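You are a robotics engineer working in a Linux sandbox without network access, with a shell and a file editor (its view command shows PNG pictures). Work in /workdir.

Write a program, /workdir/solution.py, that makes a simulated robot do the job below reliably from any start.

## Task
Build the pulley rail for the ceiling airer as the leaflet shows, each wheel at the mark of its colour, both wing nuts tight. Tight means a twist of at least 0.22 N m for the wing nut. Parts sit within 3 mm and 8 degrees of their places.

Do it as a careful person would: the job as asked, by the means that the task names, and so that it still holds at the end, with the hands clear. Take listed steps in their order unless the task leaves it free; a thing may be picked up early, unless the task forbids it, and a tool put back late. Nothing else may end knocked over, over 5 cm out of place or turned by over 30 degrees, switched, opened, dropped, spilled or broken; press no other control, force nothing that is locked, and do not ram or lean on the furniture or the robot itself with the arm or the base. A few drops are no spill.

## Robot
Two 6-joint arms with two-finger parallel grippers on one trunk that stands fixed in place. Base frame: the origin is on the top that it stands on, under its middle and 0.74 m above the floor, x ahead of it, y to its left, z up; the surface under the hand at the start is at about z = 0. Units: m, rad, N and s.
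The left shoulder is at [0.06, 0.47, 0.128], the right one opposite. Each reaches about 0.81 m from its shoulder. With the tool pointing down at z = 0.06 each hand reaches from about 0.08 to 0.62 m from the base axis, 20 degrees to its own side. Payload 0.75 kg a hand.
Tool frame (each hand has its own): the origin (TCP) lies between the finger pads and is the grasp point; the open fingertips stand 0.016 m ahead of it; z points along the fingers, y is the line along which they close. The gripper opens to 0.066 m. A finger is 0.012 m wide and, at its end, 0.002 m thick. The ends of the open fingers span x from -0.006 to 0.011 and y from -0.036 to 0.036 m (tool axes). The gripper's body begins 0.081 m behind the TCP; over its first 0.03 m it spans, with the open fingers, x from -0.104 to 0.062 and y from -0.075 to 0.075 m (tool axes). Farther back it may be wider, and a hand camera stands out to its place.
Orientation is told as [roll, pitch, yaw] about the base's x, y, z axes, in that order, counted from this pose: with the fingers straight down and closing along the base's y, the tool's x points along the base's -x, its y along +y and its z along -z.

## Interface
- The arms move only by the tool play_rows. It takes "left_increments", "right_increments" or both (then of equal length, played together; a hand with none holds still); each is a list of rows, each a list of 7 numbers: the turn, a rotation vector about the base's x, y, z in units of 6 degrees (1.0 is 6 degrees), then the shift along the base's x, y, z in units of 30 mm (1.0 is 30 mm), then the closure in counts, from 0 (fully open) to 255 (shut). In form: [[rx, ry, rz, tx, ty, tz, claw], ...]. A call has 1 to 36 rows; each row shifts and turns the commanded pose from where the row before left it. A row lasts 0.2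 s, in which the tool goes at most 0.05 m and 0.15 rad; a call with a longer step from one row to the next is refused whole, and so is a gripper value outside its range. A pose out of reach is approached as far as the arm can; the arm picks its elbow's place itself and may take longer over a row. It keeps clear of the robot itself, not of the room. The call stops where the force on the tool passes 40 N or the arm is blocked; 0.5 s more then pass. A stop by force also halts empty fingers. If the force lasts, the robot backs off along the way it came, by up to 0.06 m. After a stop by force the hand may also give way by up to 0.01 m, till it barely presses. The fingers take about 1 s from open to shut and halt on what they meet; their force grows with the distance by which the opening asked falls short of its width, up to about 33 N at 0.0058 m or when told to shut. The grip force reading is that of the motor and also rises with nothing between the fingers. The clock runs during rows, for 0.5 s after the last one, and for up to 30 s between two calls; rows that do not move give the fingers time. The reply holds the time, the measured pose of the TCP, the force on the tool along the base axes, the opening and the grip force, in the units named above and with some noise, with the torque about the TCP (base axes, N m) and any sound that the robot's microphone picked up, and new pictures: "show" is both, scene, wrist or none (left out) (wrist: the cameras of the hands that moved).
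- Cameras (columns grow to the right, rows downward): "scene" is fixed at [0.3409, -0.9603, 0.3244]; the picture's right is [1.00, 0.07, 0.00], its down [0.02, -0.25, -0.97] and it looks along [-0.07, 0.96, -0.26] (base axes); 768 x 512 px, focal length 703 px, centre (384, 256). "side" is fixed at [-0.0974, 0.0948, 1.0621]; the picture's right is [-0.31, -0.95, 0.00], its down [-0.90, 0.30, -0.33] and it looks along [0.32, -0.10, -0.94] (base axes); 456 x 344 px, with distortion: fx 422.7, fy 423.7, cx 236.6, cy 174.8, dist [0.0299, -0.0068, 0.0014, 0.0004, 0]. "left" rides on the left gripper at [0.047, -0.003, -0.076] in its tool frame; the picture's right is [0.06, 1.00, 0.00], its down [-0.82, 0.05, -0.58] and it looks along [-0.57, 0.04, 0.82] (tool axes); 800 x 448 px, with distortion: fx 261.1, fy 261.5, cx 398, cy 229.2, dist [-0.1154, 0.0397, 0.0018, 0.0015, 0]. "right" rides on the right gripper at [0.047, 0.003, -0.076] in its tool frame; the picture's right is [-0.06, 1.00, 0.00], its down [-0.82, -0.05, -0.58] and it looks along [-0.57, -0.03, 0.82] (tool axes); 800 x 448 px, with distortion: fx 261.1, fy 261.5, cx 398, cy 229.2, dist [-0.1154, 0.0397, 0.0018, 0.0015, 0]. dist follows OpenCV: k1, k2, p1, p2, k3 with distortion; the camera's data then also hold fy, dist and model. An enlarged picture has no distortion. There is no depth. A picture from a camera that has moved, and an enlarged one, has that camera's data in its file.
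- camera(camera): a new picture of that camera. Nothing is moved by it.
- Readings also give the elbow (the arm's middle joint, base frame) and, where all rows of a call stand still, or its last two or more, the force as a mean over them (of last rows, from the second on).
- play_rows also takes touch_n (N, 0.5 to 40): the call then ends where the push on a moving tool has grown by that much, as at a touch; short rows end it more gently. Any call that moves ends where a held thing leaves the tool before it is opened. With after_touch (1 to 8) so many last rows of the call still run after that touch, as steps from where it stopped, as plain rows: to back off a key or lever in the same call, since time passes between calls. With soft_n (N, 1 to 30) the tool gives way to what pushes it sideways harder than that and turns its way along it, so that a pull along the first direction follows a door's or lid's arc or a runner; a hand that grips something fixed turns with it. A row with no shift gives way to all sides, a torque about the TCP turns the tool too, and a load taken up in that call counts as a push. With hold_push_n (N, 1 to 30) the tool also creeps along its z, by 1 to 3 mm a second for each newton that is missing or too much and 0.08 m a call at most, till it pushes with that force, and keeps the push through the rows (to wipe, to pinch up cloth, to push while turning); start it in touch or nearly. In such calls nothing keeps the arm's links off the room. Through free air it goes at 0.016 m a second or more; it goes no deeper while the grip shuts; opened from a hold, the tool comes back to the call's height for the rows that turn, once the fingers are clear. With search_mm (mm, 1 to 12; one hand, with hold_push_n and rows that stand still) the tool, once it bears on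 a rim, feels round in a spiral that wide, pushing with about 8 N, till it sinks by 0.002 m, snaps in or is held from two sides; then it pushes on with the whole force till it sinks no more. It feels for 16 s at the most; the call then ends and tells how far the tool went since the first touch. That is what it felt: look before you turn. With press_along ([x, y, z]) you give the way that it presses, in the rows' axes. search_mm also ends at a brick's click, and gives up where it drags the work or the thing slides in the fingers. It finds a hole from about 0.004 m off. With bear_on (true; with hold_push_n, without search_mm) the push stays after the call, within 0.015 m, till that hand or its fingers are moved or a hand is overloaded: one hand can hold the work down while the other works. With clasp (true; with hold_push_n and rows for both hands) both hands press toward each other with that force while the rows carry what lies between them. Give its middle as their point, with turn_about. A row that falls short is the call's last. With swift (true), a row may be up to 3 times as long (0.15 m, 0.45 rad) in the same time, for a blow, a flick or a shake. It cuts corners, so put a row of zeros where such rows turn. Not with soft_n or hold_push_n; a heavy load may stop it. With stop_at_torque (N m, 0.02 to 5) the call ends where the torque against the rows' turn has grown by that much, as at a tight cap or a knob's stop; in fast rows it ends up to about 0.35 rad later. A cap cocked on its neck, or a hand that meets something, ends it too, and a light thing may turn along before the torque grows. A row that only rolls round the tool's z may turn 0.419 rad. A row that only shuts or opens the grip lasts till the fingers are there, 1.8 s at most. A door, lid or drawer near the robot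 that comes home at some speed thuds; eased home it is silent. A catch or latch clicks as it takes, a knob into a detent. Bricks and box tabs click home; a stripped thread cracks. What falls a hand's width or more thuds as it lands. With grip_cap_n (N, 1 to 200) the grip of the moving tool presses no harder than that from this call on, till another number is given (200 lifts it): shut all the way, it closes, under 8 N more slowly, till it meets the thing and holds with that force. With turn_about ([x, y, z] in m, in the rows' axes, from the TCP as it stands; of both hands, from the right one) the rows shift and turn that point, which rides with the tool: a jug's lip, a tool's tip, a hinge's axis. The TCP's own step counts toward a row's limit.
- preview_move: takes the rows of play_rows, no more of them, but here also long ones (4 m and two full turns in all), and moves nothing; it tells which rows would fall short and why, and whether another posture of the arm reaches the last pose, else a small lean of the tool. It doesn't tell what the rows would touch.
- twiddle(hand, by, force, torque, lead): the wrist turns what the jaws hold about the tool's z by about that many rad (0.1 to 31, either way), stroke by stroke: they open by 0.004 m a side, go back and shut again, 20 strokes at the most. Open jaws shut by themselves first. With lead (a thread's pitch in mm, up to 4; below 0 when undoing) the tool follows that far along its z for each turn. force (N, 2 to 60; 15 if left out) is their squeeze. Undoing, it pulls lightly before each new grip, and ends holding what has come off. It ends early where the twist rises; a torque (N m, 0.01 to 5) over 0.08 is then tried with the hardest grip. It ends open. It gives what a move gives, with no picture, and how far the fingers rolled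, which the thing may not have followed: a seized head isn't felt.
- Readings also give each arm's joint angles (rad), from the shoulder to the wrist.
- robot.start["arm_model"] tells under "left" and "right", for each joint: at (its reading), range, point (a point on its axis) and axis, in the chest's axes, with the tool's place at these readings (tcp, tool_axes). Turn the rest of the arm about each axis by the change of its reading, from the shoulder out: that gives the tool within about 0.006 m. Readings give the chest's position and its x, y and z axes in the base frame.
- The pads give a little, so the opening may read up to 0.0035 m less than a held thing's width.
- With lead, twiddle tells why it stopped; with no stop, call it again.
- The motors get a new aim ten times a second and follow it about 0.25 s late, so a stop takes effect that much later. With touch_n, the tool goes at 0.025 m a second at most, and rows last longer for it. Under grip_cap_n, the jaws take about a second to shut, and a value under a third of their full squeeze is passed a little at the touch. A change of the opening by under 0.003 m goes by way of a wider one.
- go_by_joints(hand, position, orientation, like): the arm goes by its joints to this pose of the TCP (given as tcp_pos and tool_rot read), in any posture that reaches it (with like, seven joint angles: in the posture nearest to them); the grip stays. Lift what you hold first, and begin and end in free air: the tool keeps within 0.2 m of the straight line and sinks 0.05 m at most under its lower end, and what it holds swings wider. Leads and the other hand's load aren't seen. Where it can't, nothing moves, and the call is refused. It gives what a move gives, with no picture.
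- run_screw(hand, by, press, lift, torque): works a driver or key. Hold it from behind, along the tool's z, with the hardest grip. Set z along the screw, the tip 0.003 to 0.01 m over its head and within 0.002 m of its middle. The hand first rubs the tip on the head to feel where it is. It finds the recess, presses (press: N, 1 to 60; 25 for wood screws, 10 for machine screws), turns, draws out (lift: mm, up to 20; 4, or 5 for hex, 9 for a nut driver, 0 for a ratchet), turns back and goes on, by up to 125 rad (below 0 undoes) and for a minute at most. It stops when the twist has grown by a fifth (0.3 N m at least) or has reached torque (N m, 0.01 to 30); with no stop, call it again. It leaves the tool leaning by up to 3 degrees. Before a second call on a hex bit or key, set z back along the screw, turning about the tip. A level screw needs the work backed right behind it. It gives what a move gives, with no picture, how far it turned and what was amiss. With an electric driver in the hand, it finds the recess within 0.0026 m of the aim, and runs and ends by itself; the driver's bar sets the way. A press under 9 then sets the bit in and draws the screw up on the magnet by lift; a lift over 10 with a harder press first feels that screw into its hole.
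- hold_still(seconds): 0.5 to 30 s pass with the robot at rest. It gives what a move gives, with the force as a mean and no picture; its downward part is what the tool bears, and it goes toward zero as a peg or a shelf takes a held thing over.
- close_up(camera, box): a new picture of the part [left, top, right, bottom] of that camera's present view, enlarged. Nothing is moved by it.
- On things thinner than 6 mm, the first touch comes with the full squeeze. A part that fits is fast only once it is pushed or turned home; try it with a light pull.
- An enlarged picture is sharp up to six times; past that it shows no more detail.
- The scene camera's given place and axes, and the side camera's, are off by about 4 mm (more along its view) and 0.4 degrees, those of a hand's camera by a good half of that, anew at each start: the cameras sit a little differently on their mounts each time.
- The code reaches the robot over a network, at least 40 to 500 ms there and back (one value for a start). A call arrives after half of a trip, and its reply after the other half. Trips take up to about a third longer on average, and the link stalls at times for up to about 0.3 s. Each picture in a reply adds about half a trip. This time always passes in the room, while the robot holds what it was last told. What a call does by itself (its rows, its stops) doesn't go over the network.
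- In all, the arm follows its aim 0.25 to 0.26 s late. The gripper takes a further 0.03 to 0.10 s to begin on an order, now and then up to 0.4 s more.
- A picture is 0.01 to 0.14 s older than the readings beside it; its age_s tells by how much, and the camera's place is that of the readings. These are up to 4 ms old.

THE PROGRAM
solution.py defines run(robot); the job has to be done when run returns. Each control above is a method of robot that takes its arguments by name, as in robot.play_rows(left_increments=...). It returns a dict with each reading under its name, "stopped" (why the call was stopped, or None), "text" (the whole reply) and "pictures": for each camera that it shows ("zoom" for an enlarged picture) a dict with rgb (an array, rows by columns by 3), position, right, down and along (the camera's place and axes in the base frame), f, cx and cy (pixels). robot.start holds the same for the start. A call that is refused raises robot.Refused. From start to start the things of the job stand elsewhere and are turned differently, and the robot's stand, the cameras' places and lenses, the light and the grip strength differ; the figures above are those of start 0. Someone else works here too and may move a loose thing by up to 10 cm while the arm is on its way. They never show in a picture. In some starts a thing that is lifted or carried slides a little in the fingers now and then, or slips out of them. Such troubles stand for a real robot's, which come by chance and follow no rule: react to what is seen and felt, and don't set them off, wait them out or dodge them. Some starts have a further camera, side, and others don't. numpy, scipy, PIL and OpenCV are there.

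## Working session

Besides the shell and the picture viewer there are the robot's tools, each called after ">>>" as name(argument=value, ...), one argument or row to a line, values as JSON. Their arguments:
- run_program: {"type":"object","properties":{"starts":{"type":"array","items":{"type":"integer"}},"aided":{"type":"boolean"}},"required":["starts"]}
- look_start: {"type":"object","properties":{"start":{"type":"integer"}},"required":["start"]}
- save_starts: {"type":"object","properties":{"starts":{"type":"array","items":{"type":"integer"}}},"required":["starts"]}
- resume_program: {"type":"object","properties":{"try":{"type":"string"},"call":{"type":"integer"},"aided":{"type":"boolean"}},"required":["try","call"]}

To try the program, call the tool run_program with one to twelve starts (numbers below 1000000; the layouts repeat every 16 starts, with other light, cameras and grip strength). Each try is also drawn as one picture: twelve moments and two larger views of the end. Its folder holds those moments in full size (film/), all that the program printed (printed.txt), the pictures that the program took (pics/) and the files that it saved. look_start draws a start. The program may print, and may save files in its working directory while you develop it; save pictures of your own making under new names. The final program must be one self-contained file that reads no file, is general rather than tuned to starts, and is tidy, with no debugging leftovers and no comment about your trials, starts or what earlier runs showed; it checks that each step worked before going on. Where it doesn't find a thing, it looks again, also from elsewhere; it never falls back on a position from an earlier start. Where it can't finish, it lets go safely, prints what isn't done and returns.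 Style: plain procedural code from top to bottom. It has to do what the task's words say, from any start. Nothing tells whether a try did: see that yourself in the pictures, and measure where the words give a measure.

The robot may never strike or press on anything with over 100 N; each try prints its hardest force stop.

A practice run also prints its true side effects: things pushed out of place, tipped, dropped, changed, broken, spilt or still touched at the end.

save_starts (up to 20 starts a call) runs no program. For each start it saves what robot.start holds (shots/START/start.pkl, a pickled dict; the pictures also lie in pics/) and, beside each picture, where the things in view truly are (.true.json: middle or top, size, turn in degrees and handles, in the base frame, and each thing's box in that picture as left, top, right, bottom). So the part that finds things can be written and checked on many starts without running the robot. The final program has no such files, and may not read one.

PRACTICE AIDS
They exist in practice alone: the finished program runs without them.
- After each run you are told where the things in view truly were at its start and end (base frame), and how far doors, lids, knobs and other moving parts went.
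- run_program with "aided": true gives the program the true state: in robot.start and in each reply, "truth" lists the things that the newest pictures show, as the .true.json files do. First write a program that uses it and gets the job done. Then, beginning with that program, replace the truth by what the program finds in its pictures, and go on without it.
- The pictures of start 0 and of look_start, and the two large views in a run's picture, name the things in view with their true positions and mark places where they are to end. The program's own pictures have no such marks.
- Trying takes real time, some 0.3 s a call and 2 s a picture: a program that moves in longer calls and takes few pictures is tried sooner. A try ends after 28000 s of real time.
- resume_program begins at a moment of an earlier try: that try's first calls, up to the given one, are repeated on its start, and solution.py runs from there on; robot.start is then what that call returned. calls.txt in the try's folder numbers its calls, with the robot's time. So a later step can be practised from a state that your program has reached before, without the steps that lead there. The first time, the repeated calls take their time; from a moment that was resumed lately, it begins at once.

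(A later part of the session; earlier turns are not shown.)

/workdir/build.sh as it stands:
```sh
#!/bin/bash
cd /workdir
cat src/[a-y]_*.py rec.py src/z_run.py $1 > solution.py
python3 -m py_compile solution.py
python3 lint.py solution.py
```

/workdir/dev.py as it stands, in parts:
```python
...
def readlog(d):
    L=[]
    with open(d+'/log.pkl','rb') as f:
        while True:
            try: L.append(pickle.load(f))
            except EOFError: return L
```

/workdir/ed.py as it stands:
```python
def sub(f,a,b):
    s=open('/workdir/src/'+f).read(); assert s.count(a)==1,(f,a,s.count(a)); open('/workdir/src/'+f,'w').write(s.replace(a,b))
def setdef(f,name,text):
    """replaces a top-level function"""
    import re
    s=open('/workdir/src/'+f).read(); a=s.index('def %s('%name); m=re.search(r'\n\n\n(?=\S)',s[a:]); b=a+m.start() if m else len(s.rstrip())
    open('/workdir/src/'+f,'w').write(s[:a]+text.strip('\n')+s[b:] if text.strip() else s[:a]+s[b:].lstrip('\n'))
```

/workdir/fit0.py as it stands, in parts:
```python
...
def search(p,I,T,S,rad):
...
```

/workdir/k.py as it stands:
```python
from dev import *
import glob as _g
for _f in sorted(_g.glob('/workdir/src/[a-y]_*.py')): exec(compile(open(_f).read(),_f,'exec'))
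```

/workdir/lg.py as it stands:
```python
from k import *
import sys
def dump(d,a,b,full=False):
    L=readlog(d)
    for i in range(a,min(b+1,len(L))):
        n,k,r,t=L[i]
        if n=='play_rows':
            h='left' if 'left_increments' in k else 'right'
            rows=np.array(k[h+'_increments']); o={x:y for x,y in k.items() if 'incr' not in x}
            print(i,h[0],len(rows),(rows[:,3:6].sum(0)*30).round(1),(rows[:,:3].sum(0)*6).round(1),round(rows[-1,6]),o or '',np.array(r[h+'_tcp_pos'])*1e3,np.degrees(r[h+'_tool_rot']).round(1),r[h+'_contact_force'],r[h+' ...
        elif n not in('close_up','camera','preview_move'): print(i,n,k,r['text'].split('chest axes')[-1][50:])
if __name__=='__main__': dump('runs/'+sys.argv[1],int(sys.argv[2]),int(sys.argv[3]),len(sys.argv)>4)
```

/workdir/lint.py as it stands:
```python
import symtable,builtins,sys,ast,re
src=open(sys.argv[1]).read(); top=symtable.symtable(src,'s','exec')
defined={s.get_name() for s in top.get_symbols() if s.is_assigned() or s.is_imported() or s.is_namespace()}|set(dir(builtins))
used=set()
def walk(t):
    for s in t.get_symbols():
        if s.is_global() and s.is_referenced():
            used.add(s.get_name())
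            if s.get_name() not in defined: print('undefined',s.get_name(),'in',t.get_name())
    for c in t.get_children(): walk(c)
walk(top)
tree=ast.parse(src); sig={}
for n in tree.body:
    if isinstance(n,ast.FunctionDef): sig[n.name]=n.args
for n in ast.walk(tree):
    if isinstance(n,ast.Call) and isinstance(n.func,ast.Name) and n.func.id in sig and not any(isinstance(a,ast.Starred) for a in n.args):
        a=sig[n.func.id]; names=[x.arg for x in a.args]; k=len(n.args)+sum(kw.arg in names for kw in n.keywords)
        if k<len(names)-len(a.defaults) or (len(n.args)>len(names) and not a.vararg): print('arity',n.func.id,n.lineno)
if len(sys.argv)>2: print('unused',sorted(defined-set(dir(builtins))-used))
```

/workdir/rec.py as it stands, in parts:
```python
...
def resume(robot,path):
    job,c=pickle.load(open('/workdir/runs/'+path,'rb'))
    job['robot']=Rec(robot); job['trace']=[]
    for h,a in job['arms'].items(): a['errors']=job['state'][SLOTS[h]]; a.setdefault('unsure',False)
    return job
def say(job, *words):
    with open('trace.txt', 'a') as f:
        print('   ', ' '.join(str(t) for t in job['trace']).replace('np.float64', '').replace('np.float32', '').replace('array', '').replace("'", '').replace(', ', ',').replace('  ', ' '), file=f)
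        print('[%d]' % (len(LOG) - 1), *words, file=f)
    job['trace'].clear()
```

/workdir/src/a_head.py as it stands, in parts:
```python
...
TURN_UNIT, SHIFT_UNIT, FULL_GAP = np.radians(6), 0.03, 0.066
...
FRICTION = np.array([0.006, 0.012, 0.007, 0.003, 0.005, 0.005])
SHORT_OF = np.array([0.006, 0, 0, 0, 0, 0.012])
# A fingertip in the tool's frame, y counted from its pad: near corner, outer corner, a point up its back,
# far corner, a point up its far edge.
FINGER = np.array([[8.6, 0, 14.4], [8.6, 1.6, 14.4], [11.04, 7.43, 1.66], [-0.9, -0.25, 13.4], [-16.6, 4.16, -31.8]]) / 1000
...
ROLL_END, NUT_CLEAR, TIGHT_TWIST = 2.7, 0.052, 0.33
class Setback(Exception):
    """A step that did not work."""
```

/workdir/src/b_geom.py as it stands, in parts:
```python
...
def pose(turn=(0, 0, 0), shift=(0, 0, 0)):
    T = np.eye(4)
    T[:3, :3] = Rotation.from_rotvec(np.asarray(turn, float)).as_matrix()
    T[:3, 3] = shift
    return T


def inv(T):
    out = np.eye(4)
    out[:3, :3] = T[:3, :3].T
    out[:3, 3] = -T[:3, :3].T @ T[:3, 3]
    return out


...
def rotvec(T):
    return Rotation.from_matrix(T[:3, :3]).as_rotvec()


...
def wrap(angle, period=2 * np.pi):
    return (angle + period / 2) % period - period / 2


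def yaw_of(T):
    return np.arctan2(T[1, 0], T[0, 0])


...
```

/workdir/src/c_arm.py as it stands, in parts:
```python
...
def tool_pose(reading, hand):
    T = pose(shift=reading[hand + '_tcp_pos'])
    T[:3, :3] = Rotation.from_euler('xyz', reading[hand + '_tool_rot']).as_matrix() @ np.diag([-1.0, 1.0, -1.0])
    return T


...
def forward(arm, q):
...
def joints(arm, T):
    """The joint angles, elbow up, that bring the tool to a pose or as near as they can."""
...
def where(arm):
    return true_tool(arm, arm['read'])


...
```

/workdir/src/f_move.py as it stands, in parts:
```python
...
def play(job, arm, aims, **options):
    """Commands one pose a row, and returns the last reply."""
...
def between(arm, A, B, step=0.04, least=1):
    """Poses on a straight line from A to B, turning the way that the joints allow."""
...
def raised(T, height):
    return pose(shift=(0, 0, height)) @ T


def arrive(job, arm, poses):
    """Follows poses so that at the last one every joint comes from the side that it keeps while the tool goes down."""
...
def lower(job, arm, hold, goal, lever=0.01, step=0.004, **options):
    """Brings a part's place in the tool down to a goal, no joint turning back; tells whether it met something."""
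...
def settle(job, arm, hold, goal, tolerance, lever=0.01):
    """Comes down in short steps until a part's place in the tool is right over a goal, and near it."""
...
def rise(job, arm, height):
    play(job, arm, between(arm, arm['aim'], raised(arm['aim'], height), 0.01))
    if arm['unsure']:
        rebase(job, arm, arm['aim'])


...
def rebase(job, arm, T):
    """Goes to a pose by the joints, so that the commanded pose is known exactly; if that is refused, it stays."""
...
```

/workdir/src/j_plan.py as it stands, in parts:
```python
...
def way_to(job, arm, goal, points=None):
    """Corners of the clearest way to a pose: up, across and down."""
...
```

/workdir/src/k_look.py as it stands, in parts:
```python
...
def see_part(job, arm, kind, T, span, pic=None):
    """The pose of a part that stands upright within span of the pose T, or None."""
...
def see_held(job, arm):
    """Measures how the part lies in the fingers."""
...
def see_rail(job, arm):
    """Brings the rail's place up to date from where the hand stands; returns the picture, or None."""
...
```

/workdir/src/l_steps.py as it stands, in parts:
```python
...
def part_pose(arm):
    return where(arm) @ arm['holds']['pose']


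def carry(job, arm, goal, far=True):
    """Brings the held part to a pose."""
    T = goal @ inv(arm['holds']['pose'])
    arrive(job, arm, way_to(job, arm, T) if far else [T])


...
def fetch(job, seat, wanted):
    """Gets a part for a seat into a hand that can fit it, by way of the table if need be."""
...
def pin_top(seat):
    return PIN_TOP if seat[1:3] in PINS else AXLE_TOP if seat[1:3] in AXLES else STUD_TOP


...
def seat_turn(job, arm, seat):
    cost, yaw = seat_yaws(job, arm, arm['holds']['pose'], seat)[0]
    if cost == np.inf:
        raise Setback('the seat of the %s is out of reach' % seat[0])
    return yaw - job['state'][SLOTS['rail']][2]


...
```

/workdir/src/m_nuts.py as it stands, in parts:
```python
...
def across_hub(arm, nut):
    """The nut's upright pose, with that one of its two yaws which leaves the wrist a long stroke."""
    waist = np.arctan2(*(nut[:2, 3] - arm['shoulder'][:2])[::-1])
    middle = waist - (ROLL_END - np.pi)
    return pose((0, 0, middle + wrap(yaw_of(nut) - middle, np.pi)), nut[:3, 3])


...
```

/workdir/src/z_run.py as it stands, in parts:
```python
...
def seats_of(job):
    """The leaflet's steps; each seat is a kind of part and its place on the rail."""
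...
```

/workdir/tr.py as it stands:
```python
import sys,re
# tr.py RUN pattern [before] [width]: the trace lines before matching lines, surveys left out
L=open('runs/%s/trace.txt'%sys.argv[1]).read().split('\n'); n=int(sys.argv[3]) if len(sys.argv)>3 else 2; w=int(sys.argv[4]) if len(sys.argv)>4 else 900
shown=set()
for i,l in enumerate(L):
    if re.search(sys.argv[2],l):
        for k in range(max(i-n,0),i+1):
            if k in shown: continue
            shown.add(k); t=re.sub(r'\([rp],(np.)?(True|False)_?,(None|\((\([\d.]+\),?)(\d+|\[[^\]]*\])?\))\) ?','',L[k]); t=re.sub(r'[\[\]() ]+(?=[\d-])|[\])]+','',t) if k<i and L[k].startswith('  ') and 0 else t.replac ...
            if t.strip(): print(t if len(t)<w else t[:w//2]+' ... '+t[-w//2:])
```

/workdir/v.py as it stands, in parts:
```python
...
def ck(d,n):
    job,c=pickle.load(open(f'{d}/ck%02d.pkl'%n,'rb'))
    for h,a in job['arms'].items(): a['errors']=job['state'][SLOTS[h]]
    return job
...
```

```bash
cd /workdir && python3 tr.py 029_start21 'Setback' 2 900 | head -12; grep -n "slipped" runs/029_start21/trace.txt; python3 lg.py 029_start21 376 392 full
```

```text
[364] plate [0.452 0.01 ] left 0.33 -88 1.25 
    (see,(0.95),1. ,0.4,-2.3,0.2,-0.1) 0.6/9/0.1 0.3/5/0.1 (at,0.7,0.5,-0.7) (gap,0.0516) (turn,-180)
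[373] Setback: the plate slipped out of the fingers
[394] plate [ 0.382 -0.026] right 0.17 90 0.37 
    (see,(0.96),3.7,-1. ,-11.7,0.2,-0. )
[396] Setback: the plate is not where it was
[419] plate [ 0.382 -0.025] right 0.17 90 0.37 
    (see,(0.97),3.5,-1. ,-11.9,0.2,-0.1)
[421] Setback: the plate is not where it was
[444] plate [ 0.381 -0.025] right 0.17 90 0.37 
    (see,(0.96),3.7,-0.4,-11.7,0.2,-0.2)
[446] Setback: the plate is not where it was
66:[373] Setback: the plate slipped out of the fingers
376 l 7 [102.3   9.6  11.5] [-0.1 -0.9 -0.5] 0 {'show': 'wrist'} [381.1 100.6 241.3] [-3.2  1.6 -1.6] [-5.7, 6.0, -3.9] 0.08 65.9 
377 l 8 [-130.   -31.4  -10.4] [ 0.1  6.7 -0. ] 0 {'show': 'wrist'} [251.9  65.6 222.7] [-2.4  8.3 -1.4] [3.4, -6.4, 1.9] -0.05 65.9 
378 l 7 [-79.9  67.4  -0.5] [-0.5 19.8 -0.8] 0 {'show': 'wrist'} [171.1 133.3 230. ] [-4.1 27.7 -2.4] [2.5, -5.9, 2.5] 0.08 65.9 
379 l 8 [ 17.3 148.5  14.1] [-0.  -9.7  0.6] 0 {'show': 'wrist'} [187.7 281.3 249.8] [-4.2 18.1 -1.9] [1.9, -3.4, 1.3] 0.05 65.9 
380 l 7 [ 99.9 -18.3  10.9] [  0.4 -17.3   1.2] 0 {'show': 'wrist'} [284.1 266.1 257.4] [-3.5  1.  -1. ] [-4.2, 2.4, -2.3] 0.03 65.9 
381 l 8 [150.6 -26.9  24.2] [ 0.2 -0.8 -0.7] 0 {'show': 'wrist'} [437.  238.8 281.4] [-3.5  0.2 -1.6] [-7.1, 3.8, -4.0] 0.11 65.9 
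382 l 8 [ 40.4 128.2   9.8] [ 0.4 -6.9  0.5] 0 {'show': 'wrist'} [479.4 367.4 286.3] [-3.1 -5.8 -1.2] [7.3, -1.1, 4.7] 0.03 65.9 
383 l 9 [-168.5   75.5  -26. ] [ 0.1 10.9 -0.1] 0 {'show': 'wrist'} [311.6 442.4 269.1] [-3.6  3.9 -1.6] [3.6, -0.2, 2.2] 0.06 65.9 
384 l 5 [-91.4 -29.8 -63. ] [-0.4 -5.   0.6] 0  [218.6 414.8 207.6] [-3.7 -1.2 -0.8] [2.8, 0.1, 3.3] -0.1 65.9 
385 r 13 [ 53.2 339.5  23.7] [ 3.2  0.4 -0. ] 0 {'show': 'wrist'} [280.7 -84.8 222.8] [ 0.7 -3.4  1.6] [-3.0, -5.8, -1.4] 0.04 66.0 
386 r 7 [102.   -8.5  10.6] [-0.7 -0.3 -0.4] 0 {'show': 'wrist'} [384.  -92.3 230.9] [ 0.2 -3.1  0.7] [-5.3, -7.0, -4.4] -0.08 66.0 
387 r 8 [-130.6   30.4  -11.7] [0.8 6.1 0.3] 0 {'show': 'wrist'} [258.  -58.7 214.2] [0.5 2.7 1.3] [2.9, 7.1, 1.5] 0.05 66.0 
388 r 7 [-79.2 -71.7  -5.4] [-0.6 20.   0.2] 0 {'show': 'wrist'} [ 174.9 -131.1  214.5] [ 0.6 22.2  1.2] [3.1, 6.1, 1.9] -0.04 66.0 
389 r 8 [  23.7 -153.    19.8] [-0.8 -9.  -0. ] 0 {'show': 'wrist'} [ 199.5 -284.8  240.6] [ 0.4 13.5  1.2] [2.9, 3.2, 1.3] -0.1 66.0 
390 r 7 [99.9 20.9 15. ] [  0.1 -17.3   0.1] 0 {'show': 'wrist'} [ 295.8 -265.9  253.3] [-0.1 -3.1  1.8] [-3.7, -2.4, -3.4] -0.07 66.0 
391 r 8 [148.4  30.5  21.8] [-0.7 -0.  -0.5] 0 {'show': 'wrist'} [ 445.2 -232.1  271.8] [-0.5 -3.1  1.2] [-7.6, -4.7, -5.0] -0.01 66.0 
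392 r 8 [  41.6 -132.6   11. ] [-1.2 -5.6  0.1] 0 {'show': 'wrist'} [ 493.4 -365.5  276.6] [-1.7 -8.2  1. ] [8.9, 2.3, 4.1] -0.02 66.0 
```

View /workdir/runs/029_start21/film.png

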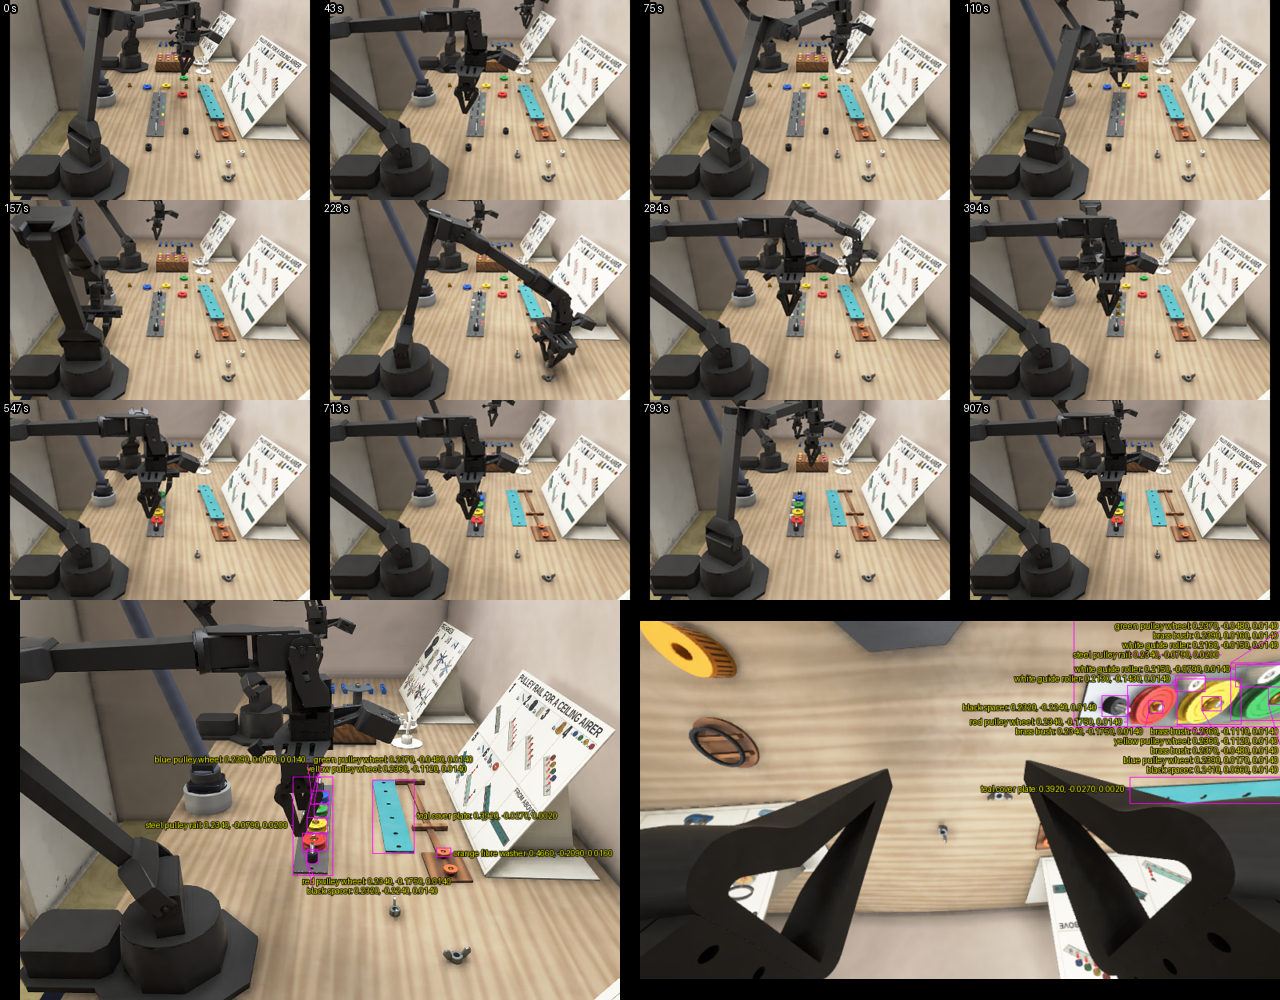

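```bash
cd /workdir && python3 lg.py 029_start21 365 375 full; grep -l "left the\|leaves\|slip" runs/*/calls.txt runs/*/printed.txt runs/*/trace.txt 2>/dev/null; python3 - <<'E'
from k import *
import collections
C=collections.Counter()
for d in sorted(glob.glob('runs/02[69]*')):
    for n,k,r,t in readlog(d):
        if r.get('stopped'): C[re.sub(r'[\d.]+','#',r['stopped'])[:110]]+=1
        m=re.search(r'(sound|heard|thud|click|crack)[^\n]*',r['text'])
        if m: C[d[5:]+m.group(0)[:80]]+=1
for k,v in C.items(): print(v,k)
E
```

```text
365 l 16 [221.1 -13.8 -23.5] [-19.9  -5.5 -12.3] 0  [453.   -4.4  82.8] [ -1.6 -21.3 -88.3] [0.7, -2.4, 1.5] 0.02 65.9 
367 l 10 [  6.3   2.3 -35.2] [-0.4 -0.5  0.2] 0 {'touch_n': 8} [458.3  -1.6  49.5] [ -1.1 -21.6 -88.2] [0.5, -1.3, 2.3] 0.06 65.9 
368 l 4 [ 0.7 -0.1 -5.4] [-0.1  0.  -0.1] 0 {'touch_n': 8} [458.7  -1.9  45.4] [ -1.1 -21.8 -88.4] [-0.7, -0.9, 2.1] 0.03 65.9 
369 l 5 [  0.6   0.1 -12.4] [0.1 0.  0.2] 0 {'touch_n': 7} [459.9  -1.2  32.4] [ -1.2 -21.8 -88.4] [-0.8, 0.3, 2.1] 0.03 65.9 
370 l 1 [0. 0. 0.] [0. 0. 0.] 255  [459.9  -1.3  30.8] [ -1.3 -21.9 -88.1] [-3.1, 2.2, 2.4] -0.14 51.6 
371 l 5 [ 0.  0. 40.] [-0. -0. -0.] 255  [458.9   1.7  54.2] [ -2.4 -20.4 -87.9] [-3.0, 2.9, -3.2] -0.01 51.6 
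372 l 10 [-5.3 -1.3 11.1] [-0.3  0.4 -0.2] 255  [454.9  -2.5  80.5] [ -1.8 -21.8 -87.9] [0.8, -1.1, 0.6] -0.04 51.6 
373 l 15 [-157.3  -92.7    4.6] [ 0.3  0.7 -3.5] 255  [289.8 -97.7  98.2] [ -1.7 -21.7 -92. ] [-3.5, 5.3, -1.2] 0.06 0.0 in row 9 (left hand): the held thing left the tool; the commanded pose is now the measured one
374 go_by_joints {'hand': 'left', 'position': [0.2901608050331345, -0.09988530003954639, 0.11741723093715137], 'orientation': [-0.015000106562134352, -0.40811271150833694, -1.610188894542894]} 0]]
375 l 16 [-11.9 190.1 121.9] [21.8 20.9 88.2] 0 {'show': 'wrist'} [278.7  87.8 225.3] [-2.3  2.3 -1.5] [3.7, -5.5, 1.3] -0.05 65.9 
runs/029_start21/printed.txt
runs/029_start21/trace.txt
328 stopped in row # (right hand): the force on the tool changed by as much as was asked; the commanded pose now l
278 stopped in row # (left hand): the force on the tool changed by as much as was asked; the commanded pose now li
18 stopped in row # (left hand): the torque grew by the amount asked; the commanded pose is now the measured one
16 stopped in row # (right hand): the torque grew by the amount asked; the commanded pose is now the measured one
1 stopped in row # (left hand): the held thing left the tool; the commanded pose is now the measured one
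```

```bash
cd /workdir && cat > ins.py <<'E'
import sys,re,glob
import numpy as np
# every first push: kind arm tilt | settle rounds | offset after first push | result
rows=[]
for d in sorted(sum((glob.glob('runs/%s*'%a) for a in sys.argv[1].split(',')),[])):
    L=open(d+'/trace.txt').read().split('\n')
    for i,l in enumerate(L[:-1]):
        m=re.match(r'\[(\d+)\] (\w+) \[.*\] (left|right) (\S+) (\S+)',l)
        if m and '(turn' in L[i+1] and m.group(2) not in('nut',):
            t=L[i+1].split('(turn')[1]; parts=t.split('(held')[1:]
            for k,p in enumerate(parts):
                zs=re.findall(r'\(([zZ]),\(\[([^\]]*)\]',p); st=re.findall(r'([\d.]+)/(-?\d+)/([\d.]+)',p)
                ok=k==len(parts)-1 and 'Setback' not in L[i+2]
                rows.append((d[5:],m.group(1),m.group(2),m.group(3)[0],m.group(4),k,ok,st[-1] if st else None,p.count('touched'),[(a,[float(x) for x in b.split(',')]) for a,b in zs]))
if __name__=='__main__':
    import collections
    C=collections.defaultdict(lambda:[0,0,0])
    for r in rows:
        k=r[2] if r[2] not in('red','green','blue','yellow') else 'wheel'; C[k][0]+=1; C[k][1]+=r[6]; C[k][2]+=not r[9]
    print(dict(C))
    for r in rows:
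        if len(sys.argv)>2 and re.search(sys.argv[2],r[0]+' '+r[2]) and (not r[6] or len(sys.argv)>3): print(r[0][9:],*r[1:5],r[5],r[6],'/'.join(r[7] or ()),r[8] or '',' '.join('%s%.1f,%.1f,%.1f'%(a,*b) for a,b in r[9]))
E
python3 ins.py 029 'roller|bush|spacer'
```

```text
{'spacer': [38, 24, 1], 'roller': [75, 36, 0], 'bush': [89, 48, 0], 'wheel': [69, 48, 0], 'plate': [15, 11, 0], 'washer': [30, 22, 0]}
14 79 roller r 0 0 False 0.4/2/0.2 1 Z-0.1,-0.6,18.2 Z1.4,1.4,17.7
14 127 roller r 0 0 False 0.3/-0/0.8  Z-0.0,0.1,16.4 z0.3,0.5,16.3
14 127 roller r 0 1 False 0.3/-1/0.3  Z0.5,-0.3,16.2 z0.7,0.2,16.2
14 127 roller r 0 2 False 0.2/3/0.4  Z0.3,-0.2,16.7 z0.4,0.1,16.7
14 127 roller r 0 3 False 0.1/4/0.2  Z-0.0,-0.4,16.1 z0.2,0.2,16.0
14 236 bush l 0.17 0 False 0.3/3/0.3  Z0.6,0.2,22.6 z0.6,-0.4,22.7
14 236 bush l 0.17 1 False 0.2/4/0.1  Z0.4,-0.0,22.8 z0.6,-0.3,22.9
14 277 bush r 0.33 0 False 0.5/0/0.2  Z1.3,1.9,24.8 z1.1,1.5,24.1
14 277 bush r 0.33 1 False 0.6/3/0.1  Z0.2,0.5,23.1 z0.5,0.7,23.1
14 277 bush r 0.33 2 False 0.4/2/0.1  Z-0.0,0.3,23.4 z-0.1,-0.5,21.5
14 330 bush r 0.33 0 False 0.6/1/0.3  Z0.2,-0.2,23.0 z-0.4,-0.2,22.7
14 330 bush r 0.33 1 False 0.5/-1/0.4  Z0.2,-0.3,23.2 z0.5,-0.1,23.2
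14 330 bush r 0.33 2 False 0.2/3/0.3  Z0.1,-0.5,23.0 z1.1,1.3,22.9
15 59 spacer r 0 0 False 0.6/3/0.3  Z1.0,0.6,33.3 z1.0,0.5,33.1
15 92 roller r 0 0 False 0.4/-0/1.0  Z0.3,0.6,14.7 z0.3,0.6,14.6
15 142 roller r 0 0 False 0.6/3/0.1  Z0.1,0.0,15.9 Z0.3,-0.0,15.9
15 229 bush l 0.33 0 False 0.4/4/0.1 1 Z-0.2,0.6,23.2 z0.6,-1.2,24.0
15 229 bush l 0.33 1 False 0.6/2/0.3 1 Z-0.3,0.3,23.2 z0.3,-1.2,23.7
15 229 bush l 0.33 2 False 0.4/3/0.2 1 Z1.1,1.0,25.6 z1.0,-0.6,24.5
15 229 bush l 0.33 3 False 0.3/3/0.0  Z-0.1,0.8,23.4 Z0.6,0.1,23.6
15 229 bush l 0.33 4 False 0.4/3/0.2  Z-0.2,0.5,23.7 Z1.1,-1.1,25.0
15 229 bush l 0.33 5 False 0.6/3/0.5  Z-0.2,1.0,23.8 z1.2,-2.9,24.5
16 74 spacer r 0.33 0 False 1.7/-1/0.6 2 
16 74 spacer r 0.33 1 False 0.2/1/0.3  Z0.3,0.8,34.1 z0.3,0.8,34.0
16 74 spacer r 0.33 2 False 0.8/2/0.5  Z-0.5,1.0,34.4 z-0.2,1.1,34.4
16 74 spacer r 0.33 3 False 0.5/0/0.3  z0.3,1.1,35.4 Z-0.4,-0.5,33.9 z-0.2,0.2,34.0
16 74 spacer r 0.33 4 False 0.6/4/0.2 1 Z-1.1,-1.1,34.0 z-0.8,-0.1,34.3
16 185 spacer r 0 0 False 0.3/1/0.3  Z1.3,1.4,34.5 Z0.9,0.7,34.3
16 185 spacer r 0 1 False 0.1/1/0.0  Z0.9,0.6,33.7 Z0.1,-0.2,32.5
16 248 roller r 0 0 False 0.1/3/0.4  Z0.2,-0.5,16.2 z0.2,-0.4,16.0
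16 248 roller r 0 1 False 0.4/-1/0.4  Z-0.8,-1.4,16.9 z-0.0,-0.0,15.8
16 291 roller r 0 0 False 0.7/1/0.5  Z-0.1,0.0,16.2 z-0.0,-0.0,16.0
16 334 bush l 0 0 False 0.4/4/0.4  Z0.1,-0.6,23.3 z0.2,-0.5,23.2
16 403 bush r 0 0 False 0.5/4/0.3  Z0.5,-0.6,23.3 z0.7,-0.1,23.2
18 106 roller l -0.33 0 False 0.1/1/0.1  Z0.0,-0.4,16.3 z0.1,-0.5,16.2
18 197 bush l 0 0 False 0.6/3/0.5  Z0.1,-0.2,23.7 z0.1,-0.2,23.6
19 38 spacer r 0.33 0 False 0.3/-1/0.9  z0.3,0.6,34.4 Z-0.1,-0.7,34.0 z0.7,0.4,34.6
19 76 spacer r 0 0 False 0.5/2/0.3  Z0.1,0.4,34.0 z-0.8,-0.3,32.4
19 106 roller r 0.17 0 False 0.3/0/0.2  z0.6,0.7,15.5 Z0.2,0.2,15.2 z-0.3,-1.1,15.7
19 106 roller r 0.17 1 False 0.3/1/0.5  Z0.3,0.8,15.9 z0.5,0.9,15.8
19 106 roller r 0.17 2 False 0.3/3/0.3  Z-0.7,-1.5,16.2 z-0.5,-0.9,15.7
19 106 roller r 0.17 3 False 0.6/0/0.4  Z0.4,0.7,15.5 z0.4,0.8,15.4
19 106 roller r 0.17 4 False 0.5/-1/0.3  Z0.3,0.4,15.2 z0.4,0.5,15.1
19 106 roller r 0.17 5 False 0.6/3/0.0  Z-0.5,-1.2,16.0 z0.9,1.7,16.5
19 210 roller l 0 0 False 0.7/-0/0.8  Z0.2,-0.4,16.1 z0.3,-0.4,16.0
19 210 roller l 0 1 False 0.6/0/0.6  Z0.7,-0.1,17.0 z1.0,-0.7,17.0
19 377 bush l 0.33 0 False 0.5/4/0.1  Z-0.3,0.1,23.2 z0.3,-0.9,23.7
20 39 spacer l 0 0 False 0.5/3/0.3  Z1.1,-2.7,35.1 z1.5,-3.3,35.0
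20 83 spacer r 0 0 False 0.2/1/0.3  Z0.6,-1.1,34.0 z1.0,0.1,33.6
20 83 spacer r 0 1 False 0.3/0/0.4  Z1.3,2.3,35.2 Z1.4,2.4,35.2
20 83 spacer r 0 2 False 0.6/2/0.2  Z0.2,0.7,34.1 z-0.2,-0.6,32.3
20 149 roller r 0.17 0 False 0.3/-0/0.9  Z-0.0,-0.0,16.2 z0.1,-0.0,16.2
20 181 roller r 0 0 False 0.3/2/0.4  Z-0.3,-0.7,14.8 z0.1,-0.1,14.8
20 181 roller r 0 1 False 0.6/3/0.1  Z0.4,0.3,16.2 z0.5,0.3,16.2
20 181 roller r 0 2 False 0.5/3/0.2  Z-0.0,-1.4,17.0 z0.7,1.1,17.6
20 275 bush l 0 0 False 0.5/5/0.7  Z0.4,-0.4,24.8 z1.0,-1.6,24.9
20 336 bush r 0 0 False 0.6/2/0.4  Z0.8,1.3,24.4 z0.1,0.7,24.1
20 336 bush r 0 1 False 0.5/3/0.1  Z-0.3,0.1,23.3 z-0.7,-0.8,23.2
21 160 bush l 0 0 False 0.6/-0/0.9  Z0.5,0.0,25.0 z-0.5,-0.4,24.3
21 193 bush l 0.33 0 False 0.2/3/0.4  Z0.2,0.4,23.3 z0.4,-0.0,23.4
22 90 roller l 0 0 False 0.6/5/0.2  Z-0.5,1.5,17.1 z0.9,-0.4,17.0
22 90 roller l 0 1 False 0.5/4/0.3  Z0.4,-0.2,16.5 z0.4,-0.3,16.3
22 217 bush l 0 0 False 0.4/4/0.2  Z0.6,-0.5,23.7 z0.5,-0.5,23.3
22 217 bush l 0 1 False 0.2/1/0.3  Z0.3,-0.7,24.1 z0.4,-0.9,23.7
22 217 bush l 0 2 False 0.5/4/0.5  Z0.4,-0.4,23.7 z0.5,-0.7,23.4
22 217 bush l 0 3 False 0.3/2/0.7  Z0.7,-0.1,23.7 z0.6,-0.4,23.5
22 282 bush l 0.17 0 False 0.7/-0/0.3  Z-0.4,1.4,25.1 z-0.7,1.1,23.9
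22 282 bush l 0.17 1 False 0.7/2/0.3 1 Z-0.8,1.3,28.7 z0.3,-1.1,27.4
23 88 roller r 0 0 False 1.1/1/0.3 2 Z0.2,0.5,15.8 z0.0,0.5,15.7
23 88 roller r 0 1 False 0.7/3/0.3  Z-0.6,0.4,13.9 z-0.5,0.4,13.9
23 146 roller r 0 0 False 0.4/2/0.4  Z0.4,-0.7,16.5 z0.4,0.1,16.3
23 180 roller r 0 0 False 0.2/-0/0.8  Z0.1,-0.1,16.2 z0.3,0.0,15.2
23 180 roller r 0 1 False 0.4/2/0.6  Z-0.5,0.2,16.6 Z0.2,-0.4,14.6
23 231 bush l 0 0 False 0.5/1/0.7  Z0.2,-0.8,24.0 z0.3,-0.8,23.8
23 231 bush l 0 1 False 0.2/1/0.3  Z0.2,-0.2,23.2 z0.2,-0.2,23.1
23 270 bush l 0 0 False 0.6/1/0.6  Z-1.0,1.2,24.9 z0.4,-1.4,24.8
24 138 bush l 0.17 0 False 0.5/5/0.3  Z1.1,-0.5,23.9 z0.2,-0.1,23.3
24 138 bush l 0.17 1 False 0.4/2/0.3  Z-0.0,-0.3,22.9 z0.3,-0.3,22.8
24 231 bush r 0 0 False 0.4/0/0.6  Z0.8,0.5,23.6 z0.2,-0.4,22.0
24 231 bush r 0 1 False 0.5/3/0.2  Z0.1,0.2,23.1 z0.1,0.3,23.1
27 118 roller r 0 0 False 0.6/-1/0.4  Z-0.4,-0.8,14.7 z-0.4,-0.7,14.3
27 118 roller r 0 1 False 0.2/3/0.1  Z-0.2,-0.2,15.9 z-0.3,-0.4,15.9
27 163 bush l 0 0 False 0.7/3/0.3  Z0.5,-0.1,23.7 z0.6,-0.9,22.8
27 163 bush l 0 1 False 0.2/5/0.2  Z-0.7,-0.4,23.8 z-0.1,-0.2,23.6
27 163 bush l 0 2 False 0.1/2/0.2  Z-0.3,-0.4,23.4 z0.5,-0.3,21.6
27 163 bush l 0 3 False 0.3/3/0.2  Z0.4,-0.7,24.3 z0.5,-1.1,24.1
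28 91 roller l 0 0 False 1.0/0/0.2 1 Z1.9,-3.8,17.8 Z1.7,-3.3,17.8
28 91 roller l 0 1 False 0.5/4/0.4  Z0.2,0.0,16.1 z0.2,-0.1,16.1
28 91 roller l 0 2 False 0.6/3/0.3  Z0.3,0.5,16.0 z0.6,0.0,15.6
28 91 roller l 0 3 False 0.3/-1/0.2  Z0.1,0.6,16.1 z0.3,0.2,16.0
28 91 roller l 0 4 False 0.7/3/0.3  Z-0.2,0.4,14.6 z-0.0,0.1,14.6
28 195 roller r 0 0 False 0.6/0/0.3  Z0.2,0.1,16.4 z0.1,0.2,16.3
28 224 roller r 0 0 False 0.6/2/0.6  Z1.6,2.4,18.0 Z1.5,2.9,18.0
28 375 bush r 0 0 False 0.5/0/0.5  Z0.4,0.5,23.6 Z0.4,0.5,23.4
```

```bash
cd /workdir && python3 lg.py 029_start14 134 150 | cut -c1-190;  python3 lg.py 029_start22 224 234 | cut -c1-190
```

```text
134 r 5 [ 0.  0. 40.] [ 0. -0.  0.] 255  [ 283.3 -367.3   55.5] [ 1.   0.1 31.7] [-0.2, -0.6, -3.8] 0.03 12.3 
135 r 18 [ 60.7 309.    4.4] [ 0.  -0.5 59.8] 255  [349.  -56.2  65.1] [ 0.6 -1.2 91.4] [0.0, 1.8, 2.2] -0.09 12.3 
138 r 4 [  1.1   0.4 -11.9] [ 0.5 -0.4  0.4] 255 {'touch_n': 8} [350.6 -56.5  50.8] [ 0.4 -1.6 91.5] [1.8, 3.2, 1.8] -0.03 12.3 
139 r 4 [-0.4  0.6 -1.1] [0.2 0.1 0.2] 255 {'touch_n': 8} [350.3 -56.7  50.4] [ 0.5 -1.5 91.5] [-0.9, -0.5, 1.2] 0.0 12.3 
140 r 4 [-0.1  0.8 -2.2] [ 0.3 -0.   0.2] 255 {'touch_n': 8} [350.3 -55.1  49.2] [ 0.5 -2.  91.9] [0.3, 1.4, 2.0] -0.03 12.3 
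141 r 4 [-0.1 -0.8 -2. ] [-0.1  0.  -0.1] 255 {'touch_n': 8} [350.2 -55.7  46.1] [ 0.5 -2.  91.9] [0.9, 0.9, 1.3] -0.05 12.3 
142 r 6 [ 0.1 -0.2 -6.9] [-0.1  0.  -0. ] 255 {'touch_n': 5} [350.2 -55.9  44.9] [ 0.5 -2.  91.8] [-1.4, -1.4, -0.1] 0.01 12.3 in row 6 (
143 r 5 [ 0.  -0.  -5.7] [-0.1  0.  -0. ] 255 {'touch_n': 9} [350.5 -55.5  44.8] [ 0.4 -2.1 91.8] [1.2, 0.5, 6.9] -0.05 12.3 
144 r 3 [ 0.   0.  25.4] [ 0. -0.  0.] 255  [348.6 -58.2  52.7] [ 1.4 -0.8 91.9] [-0.5, -0.3, -3.8] -0.01 12.3 
145 go_by_joints {'hand': 'right', 'position': [0.3513201942130635, -0.055383097385623754, 0.06420056299793843], 'orientation': [0.0014283584002348082, -0.04583359977713686, 1.60209766093691
146 r 9 [-2.3  1.4  8.3] [-0.6 -0.4 -0.6] 255  [347.3 -54.1  68.1] [-0.1 -1.2 91.4] [0.1, 1.0, 2.2] 0.01 12.3 
149 r 5 [  2.8  -1.7 -14.9] [ 0.2 -0.1  0.4] 255 {'touch_n': 8} [349.2 -55.6  53.1] [-0.2 -1.8 91.4] [-0.6, 1.9, 2.0] -0.05 12.3 
150 r 4 [ 0.8 -0.3 -3.5] [-0.2  0.1  0.4] 255 {'touch_n': 8} [348.3 -57.5  46.2] [ 0.5 -0.9 91.9] [-3.0, -4.3, -0.3] -0.04 12.3 
224 l 1 [0. 0. 0.] [0. 0. 0.] 255  [407.1 236.1  24.1] [  0.8  -2.1 -31.4] [1.7, 0.7, 3.8] -0.04 12.7 
225 l 5 [ 0.  0. 40.] [-0. -0.  0.] 255  [402.7 239.6  51.3] [  1.   -0.3 -31.2] [0.7, 0.6, -4.2] -0.02 12.7 
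226 l 17 [ -98.5 -216.5   15.8] [  0.5  -0.7 -44.9] 255  [310.9  19.1  77.7] [  1.4  -1.7 -76.5] [-0.9, 1.9, 0.4] -0.06 12.6 
229 l 5 [ -2.2  -2.4 -12.5] [0.6 0.4 0.3] 255 {'touch_n': 8} [308.1  18.   65.6] [  1.2  -1.  -76.1] [-0.3, 0.3, 1.9] -0.08 12.6 
230 l 4 [ 0.5 -1.2 -3.9] [-0. -0. -0.] 255 {'touch_n': 8} [308.8  17.2  62.6] [  1.2  -1.  -76.1] [0.6, 0.2, 1.8] -0.06 12.6 
231 l 9 [ -0.1  -0.5 -11.4] [ 0.   0.  -0.1] 255 {'touch_n': 5} [309.1  16.4  55.9] [  1.3  -1.1 -76.2] [-0.5, 0.7, -0.4] -0.03 12.6 in row 9 (
232 l 5 [-0.5  0.4 -4.7] [ 0.1  0.1 -0. ] 255 {'touch_n': 9} [309.   16.4  55.6] [  1.3  -1.2 -76.2] [2.3, -3.6, 5.7] -0.02 12.6 
233 l 3 [ 0.   0.  26.7] [-0. -0.  0.] 255  [307.8  19.   66.9] [  1.    0.3 -76.1] [0.2, 0.3, -1.5] -0.02 12.6 
234 go_by_joints {'hand': 'left', 'position': [0.3072772747348077, 0.013475943457072065, 0.07794710078894919], 'orientation': [0.02363958369028729, -0.02774917935637422, -1.329320456588683]}
```

```bash
cd /workdir && python3 - <<'E'
from ed import *
setdef('m_nuts.py','look_at_nut','''
def look_at_nut(job, arm, nut, hold):
    """Brings the open hand over a nut on its stud, and returns the nut's pose."""
    arm['claw'] = 255 * (1 - NUT_CLEAR / FULL_GAP)
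    for span in (0.007, 0.012, 0.012, 0.012):
        over = raised(nut, 0.014) @ inv(hold)
        near = np.linalg.norm((over - where(arm))[:2, 3]) < 0.015
        arrive(job, arm, [raised(where(arm), 0.012), over] if near else way_to(job, arm, over))
        seen = see_part(job, arm, 'nut', nut, span)
        if seen is not None:
            turn, shift = wrap(yaw_of(seen) - yaw_of(nut), np.pi), np.linalg.norm((seen - nut)[:2, 3])
            nut = pose((0, 0, yaw_of(nut) + turn), seen[:3, 3])
            if abs(turn) < 0.25 and shift < 0.006:
                return nut
            nut = across_hub(arm, nut)
    raise Setback('the nut was not seen on its stud')
''')
E
cat > x8.py <<'E'
def run(robot):
    job=resume(robot,'029_start22/ck06.pkl')
    seats=seats_of(job); seat=seats[6]
    arm=fetch(job,seat,3); turn=seat_turn(job,arm,seat)
    rng=np.random.default_rng(0)
    for k in range(14):
        a=k*2.4; off=(0.0012*np.cos(a),0.0012*np.sin(a))
        over=partial(seat_pose,job,seat,turn,pin_top(seat)+0.001)
        carry(job,arm,raised(over(),0.023),k==0); see_rail(job,arm); see_held(job,arm); r0=job['state'][30:33].copy()
        g=pose(shift=(*off,0))@over(); hold=arm['holds']['pose']
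        at=lambda: ((part_pose(arm)-raised(over(),-0.001))[:3,3]*1e3).round(1)
        settle(job,arm,hold,g,0.0006)
        t=lower(job,arm,hold,raised(g,-0.007),step=0.0015,touch_n=5)
        s=f'{np.round(off,4)*1e3} {(r0[:2]*1e3).round(1)} {at()}'
        if at()[2]>-3.5:
            if k%2==0:
                t=lower(job,arm,hold,raised(over(),-0.02),step=0.002,touch_n=16); s+=f' A {t} {at()} {job["robot"].last[arm["hand"]+"_contact_force"]}'
            else:
                lower(job,arm,hold,raised(over(),-0.010),step=0.002); s+=f' B {at()}'
                if at()[2]>-3.5:
                    base=arm['aim']; aims=[pose(shift=(0.003*np.cos(j*np.pi/3),0.003*np.sin(j*np.pi/3),0))@base for j in range(12)]+[base]
                    play(job,arm,aims); s+=f' W {at()} {job["robot"].last[arm["hand"]+"_contact_force"]}'
        print(s)
        rise(job,arm,0.025-at()[2]/1000); say(job,k)
E
grep -n "step 6$" runs/029_start22/trace.txt; ./build.sh x8.py
```

```text
32:[216] step 6
```

>>> resume_program(
  try="029_start22",
  call=216,
)

```text
start 22: the program ran to its end; ended at 714 s after 189 calls; force stops 0; side effects: airer bush1 is still touched; picture: runs/030_start22/film.png
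truly, at the start (base frame, m): steel pulley rail middle [0.311, -0.006, 0.02], turned -89.0 degrees; white guide roller middle [0.173, -0.014, 0.009], turned 145.0 degrees; white guide roller middle [0.417, -0.347, 0.009], turned -169.0 degrees; white guide roller middle [0.246, -0.007, 0.009], turned 143.0 degrees; brass bush middle [0.152, -0.064, 0.009], turned -12.0 degrees; red pulley wheel middle [0.341, 0.219, 0.007], turned -99.0 degrees; brass bush middle [0.404, 0.241, 0.009], turned -72.0 degrees; yellow pulley wheel middle [0.188, 0.17, 0.007], turned 121.0 degrees; brass bush middle [0.4, 0.378, 0.009], turned 130.0 degrees; green pulley wheel middle [0.348, 0.301, 0.007], turned -112.0 degrees; brass bush middle [0.067, 0.21, 0.009], turned 74.0 degrees; blue pulley wheel middle [0.229, 0.324, 0.007], turned 32.0 degrees; teal cover plate middle [0.451, -0.004, 0.014], turned -85.0 degrees; black spacer middle [0.161, -0.115, 0.009], turned 6.0 degrees; orange fibre washer middle [0.471, -0.221, 0.016], turned -85.0 degrees; black spacer middle [0.09, -0.159, 0.009], turned 63.0 degrees
truly, at the end (base frame, m): steel pulley rail middle [0.28, 0.047, 0.02], turned -87.0 degrees; white guide roller middle [0.3, 0.047, 0.014], turned 148.0 degrees; white guide roller middle [0.303, -0.017, 0.014], turned -121.0 degrees; white guide roller middle [0.296, 0.111, 0.014], turned 161.0 degrees; brass bush middle [0.152, -0.064, 0.009], turned -12.0 degrees; red pulley wheel middle [0.341, 0.219, 0.007], turned -99.0 degrees; brass bush middle [0.277, 0.077, 0.054], turned -120.0 degrees; yellow pulley wheel middle [0.188, 0.17, 0.007], turned 121.0 degrees; brass bush middle [0.273, 0.142, 0.014], turned 117.0 degrees; green pulley wheel middle [0.348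, 0.301, 0.007], turned -112.0 degrees; brass bush middle [0.067, 0.21, 0.009], turned 74.0 degrees; blue pulley wheel middle [0.229, 0.324, 0.007], turned 32.0 degrees; teal cover plate middle [0.451, -0.004, 0.014], turned -85.0 degrees; black spacer middle [0.27, 0.191, 0.014], turned 21.0 degrees; orange fibre washer middle [0.471, -0.221, 0.016], turned -85.0 degrees; black spacer middle [0.286, -0.099, 0.014], turned 21.0 degrees
[1.2 0. ] [303.8  -6.6] [ 0.7 -0.6 -1.2] A False [ 1.  -2.4 -7.7] [0.1, -0.9, 10.6]
[-0.9  0.8] [300.9  -1.3] [ 0.3 -0.6 -1.2] B [ 0.6 -1.1 -1.6] W [ 0.3 -0.9 -2.3] [-1.2, 0.9, 8.6]
[ 0.1 -1.2] [ 3.004e+02 -2.000e-01] [ 0.1 -1.  -1.8] A False [ 1.1 -4.  -6.4] [0.1, 0.6, 7.7]
[0.7 1. ] [298.1   4.6] [ 1.2 -1.6 -2.3] B [ 0.4 -2.2 -2.5] W [-0.1 -1.6 -6.2] [1.3, -2.1, 1.0]
[-1.2 -0.2] [295.2  10.1] [-0.4 -0.4 -1.6] A False [ 1.6 -5.5 -4.5] [-3.8, 4.6, 11.6]
[ 1.  -0.6] [291.9  15.8] [ 0.8 -0.4  1.1] B [ 1.4 -2.2  1.3] W [ 0.4 -0.3 -5.3] [0.1, 0.6, 2.1]
[-0.3  1.2] [289.  20.] [-0.2  0.2 -5.3]
[-0.6 -1.1] [285.   24.6] [ 0.7 -1.3 -1.9] B [ 2.7 -2.8 -0.9] W [ 2.3 -3.2 -0.6] [-1.5, 1.6, 4.7]
[1.1 0.4] [284.9  25.1] [-0.1  0.6 -2.8] A False [ 1.  -3.1 -4.1] [-4.3, 3.2, 10.0]
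[-1.1  0.5] [282.3  30.7] [-0.9 -0.7 -0.3] B [ 0.4 -1.7 -7.4]
[ 0.5 -1.1] [282.3  30.7] [ 0.9 -2.  -1. ] A False [ 2.1 -6.7 -4. ] [-1.4, -1.0, 8.2]
[0.4 1.1] [277.6  38.8] [ 0.4  0.1 -3.1] B [ 0.7 -1.1 -3.1] W [ 0.4 -0.6 -5.3] [-2.2, 2.8, 4.4]
[-1.  -0.6] [276.2  41.7] [ 0.1 -0.6 -4. ]
[ 1.2 -0.3] [274.4  44.5] [ 2.  -2.4 -1.8] B [ 1.2 -2.5 -2.2] W [-0.1 -0.9 -5.1] [-0.8, 2.9, 4.5]
```

```bash
cd /workdir && cat > t41.py <<'E'
from v import *
def jac(arm,q):
    T=forward(arm,q); J=np.zeros((6,6))
    for j in range(6):
        d=np.zeros(6); d[j]=1e-6; U=forward(arm,q+d); J[:3,j]=(U-T)[:3,3]*1e6; J[3:,j]=rotvec(U@inv(T))*1e6
    return J
X=[];Y=[]
for d in ['runs/029_start%d'%s for s in (14,16,19,22,28)]:
    L=readlog(d); job=ck(d,1); X=[];Y=[]
    for a,b in zip(L,L[1:]):
        if a[0]!='play_rows' or b[0]!='play_rows' or b[2]['stopped']: continue
        h='left' if 'left_increments' in b[1] else 'right'; arm=job['arms'][h]
        rows=np.array(b[1][h+'_increments']); sh=rows[:,3:6].sum(0)*0.03; tu=rows[:,:3].sum(0)*TURN_UNIT
        if np.linalg.norm(sh)>0.045 or np.linalg.norm(tu)>0.05: continue
        qa,qb=(joints(arm,tool_pose(r[2],h)) for r in (a,b)); J=jac(arm,qb)
        da=np.linalg.solve(J,np.r_[sh,tu])
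        W=lambda r,q: jac(arm,q).T@np.r_[r[2][h+'_contact_force'],r[2][h+'_torque']]
        X.append(da-(qb-qa)); Y.append(W(b,qb)-W(a,qa))
    X=np.array(X);Y=np.array(Y)
    print(d,len(X),[round(-(X[:,j]@Y[:,j])/(X[:,j]@X[:,j])) for j in range(6)],[round(np.corrcoef(X[:,j],Y[:,j])[0,1],2) for j in range(6)],X.std(0).round(4))
E
python3 t41.py
```

```text
runs/029_start14 418 [12, 144, 93, 6, 24, 7] [np.float64(-0.04), np.float64(-0.74), np.float64(-0.51), np.float64(-0.11), np.float64(-0.3), np.float64(-0.42)] [0.001 0.007 0.006 0.003 0.005 0.004]
runs/029_start16 497 [16, 133, 67, 7, 31, 6] [np.float64(-0.08), np.float64(-0.68), np.float64(-0.39), np.float64(-0.13), np.float64(-0.36), np.float64(-0.46)] [0.002 0.006 0.006 0.003 0.006 0.005]
runs/029_start19 473 [-5, 125, 77, 6, 19, 6] [np.float64(0.02), np.float64(-0.67), np.float64(-0.47), np.float64(-0.11), np.float64(-0.25), np.float64(-0.41)] [0.002 0.007 0.006 0.003 0.006 0.005]
runs/029_start22 394 [22, 142, 88, 1, 26, 5] [np.float64(-0.11), np.float64(-0.71), np.float64(-0.52), np.float64(-0.02), np.float64(-0.35), np.float64(-0.36)] [0.002 0.007 0.006 0.003 0.006 0.004]
runs/029_start28 507 [14, 112, 62, 10, 35, 7] [np.float64(-0.07), np.float64(-0.66), np.float64(-0.35), np.float64(-0.22), np.float64(-0.37), np.float64(-0.46)] [0.002 0.007 0.006 0.003 0.005 0.005]
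```

```bash
cd /workdir && python3 - <<'E'
from k import *
for n,k,r,t in readlog('runs/030_start22'):
    if r.get('stopped'): print(r['stopped']); break
from ed import *
setdef('f_move.py','rise','''
def poised(arm, height):
    """The joints' commands at which the arm bears on nothing and is just about to move up (or down) by a height."""
    q = joints(arm, arm['read'])
    return q + arm['sag'] + FRICTION * np.tanh((joints(arm, raised(arm['read'], height)) - q) / 0.004)


def rise(job, arm, height):
    start = forward(arm, poised(arm, 0.02))
    play(job, arm, between(arm, arm['aim'], start) + between(arm, start, raised(start, height), 0.01))
    if arm['unsure']:
        rebase(job, arm, arm['aim'])


def rock(job, arm, force, sway):
    """Presses straight down with a force while the wrist sways in a spiral, out to an angle and back."""
    q = joints(arm, arm['read'])
    levers = np.array([(forward(arm, q + d) - arm['read'])[2, 3] for d in np.eye(6) * 1e-5]) * 1e5
    pressed = q + arm['sag'] - FRICTION * np.tanh(levers / 0.1) - force * levers / STIFFNESS
    aims = [forward(arm, pressed + sway * np.sin(k * np.pi / 20) * np.array([0, 0, 0, np.cos(k), np.sin(k), 0]))
            for k in range(21 if sway else 1)]
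    play(job, arm, between(arm, arm['aim'], aims[0], least=2) + aims)
''')
sub('f_move.py',"(forward(arm, q + d) - arm['read'])[2, 3]","(forward(arm, q + d) - forward(arm, q))[2, 3]")
sub('a_head.py',"SHORT_OF = np.array([0.006, 0, 0, 0, 0, 0.012])\n","SHORT_OF = np.array([0.006, 0, 0, 0, 0, 0.012])\nSTIFFNESS = np.array([45, 220, 170, 70, 40, 10])\n")
E
cat > x8.py <<'E'
def run(robot):
    job=resume(robot,'029_start22/ck06.pkl')
    seats=seats_of(job); seat=seats[6]
    arm=fetch(job,seat,3); turn=seat_turn(job,arm,seat)
    F=lambda: job["robot"].last[arm["hand"]+"_contact_force"]
    for k in range(14):
        a=k*2.4; off=(0.0014*np.cos(a),0.0014*np.sin(a))
        over=partial(seat_pose,job,seat,turn,pin_top(seat)+0.001)
        carry(job,arm,raised(over(),0.023),k==0); see_rail(job,arm); see_held(job,arm); r0=job['state'][30:33].copy()
        g=pose(shift=(*off,0))@over(); hold=arm['holds']['pose']
        at=lambda: ((part_pose(arm)-raised(over(),-0.001))[:3,3]*1e3).round(1)
        settle(job,arm,hold,g,0.0006)
        t=lower(job,arm,hold,raised(g,-0.006),step=0.0015)
        s=f'{np.round(off,4)*1e3} {(r0[:2]*1e3).round(1)} {at()}'
        for force,sway in ((5,0),(5,0.012),(7,0.022)):
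            if at()[2]>-3.8:
                rock(job,arm,force,sway); s+=f' | {at()} {F()[2]}'
        rise(job,arm,0.012-at()[2]/1000); print(s,'up',at()); say(job,k)
E
./build.sh x8.py
```

```text
stopped in row 7 (left hand): the force on the tool changed by as much as was asked; the commanded pose now lies on the row's line, as far along as the tool got
```

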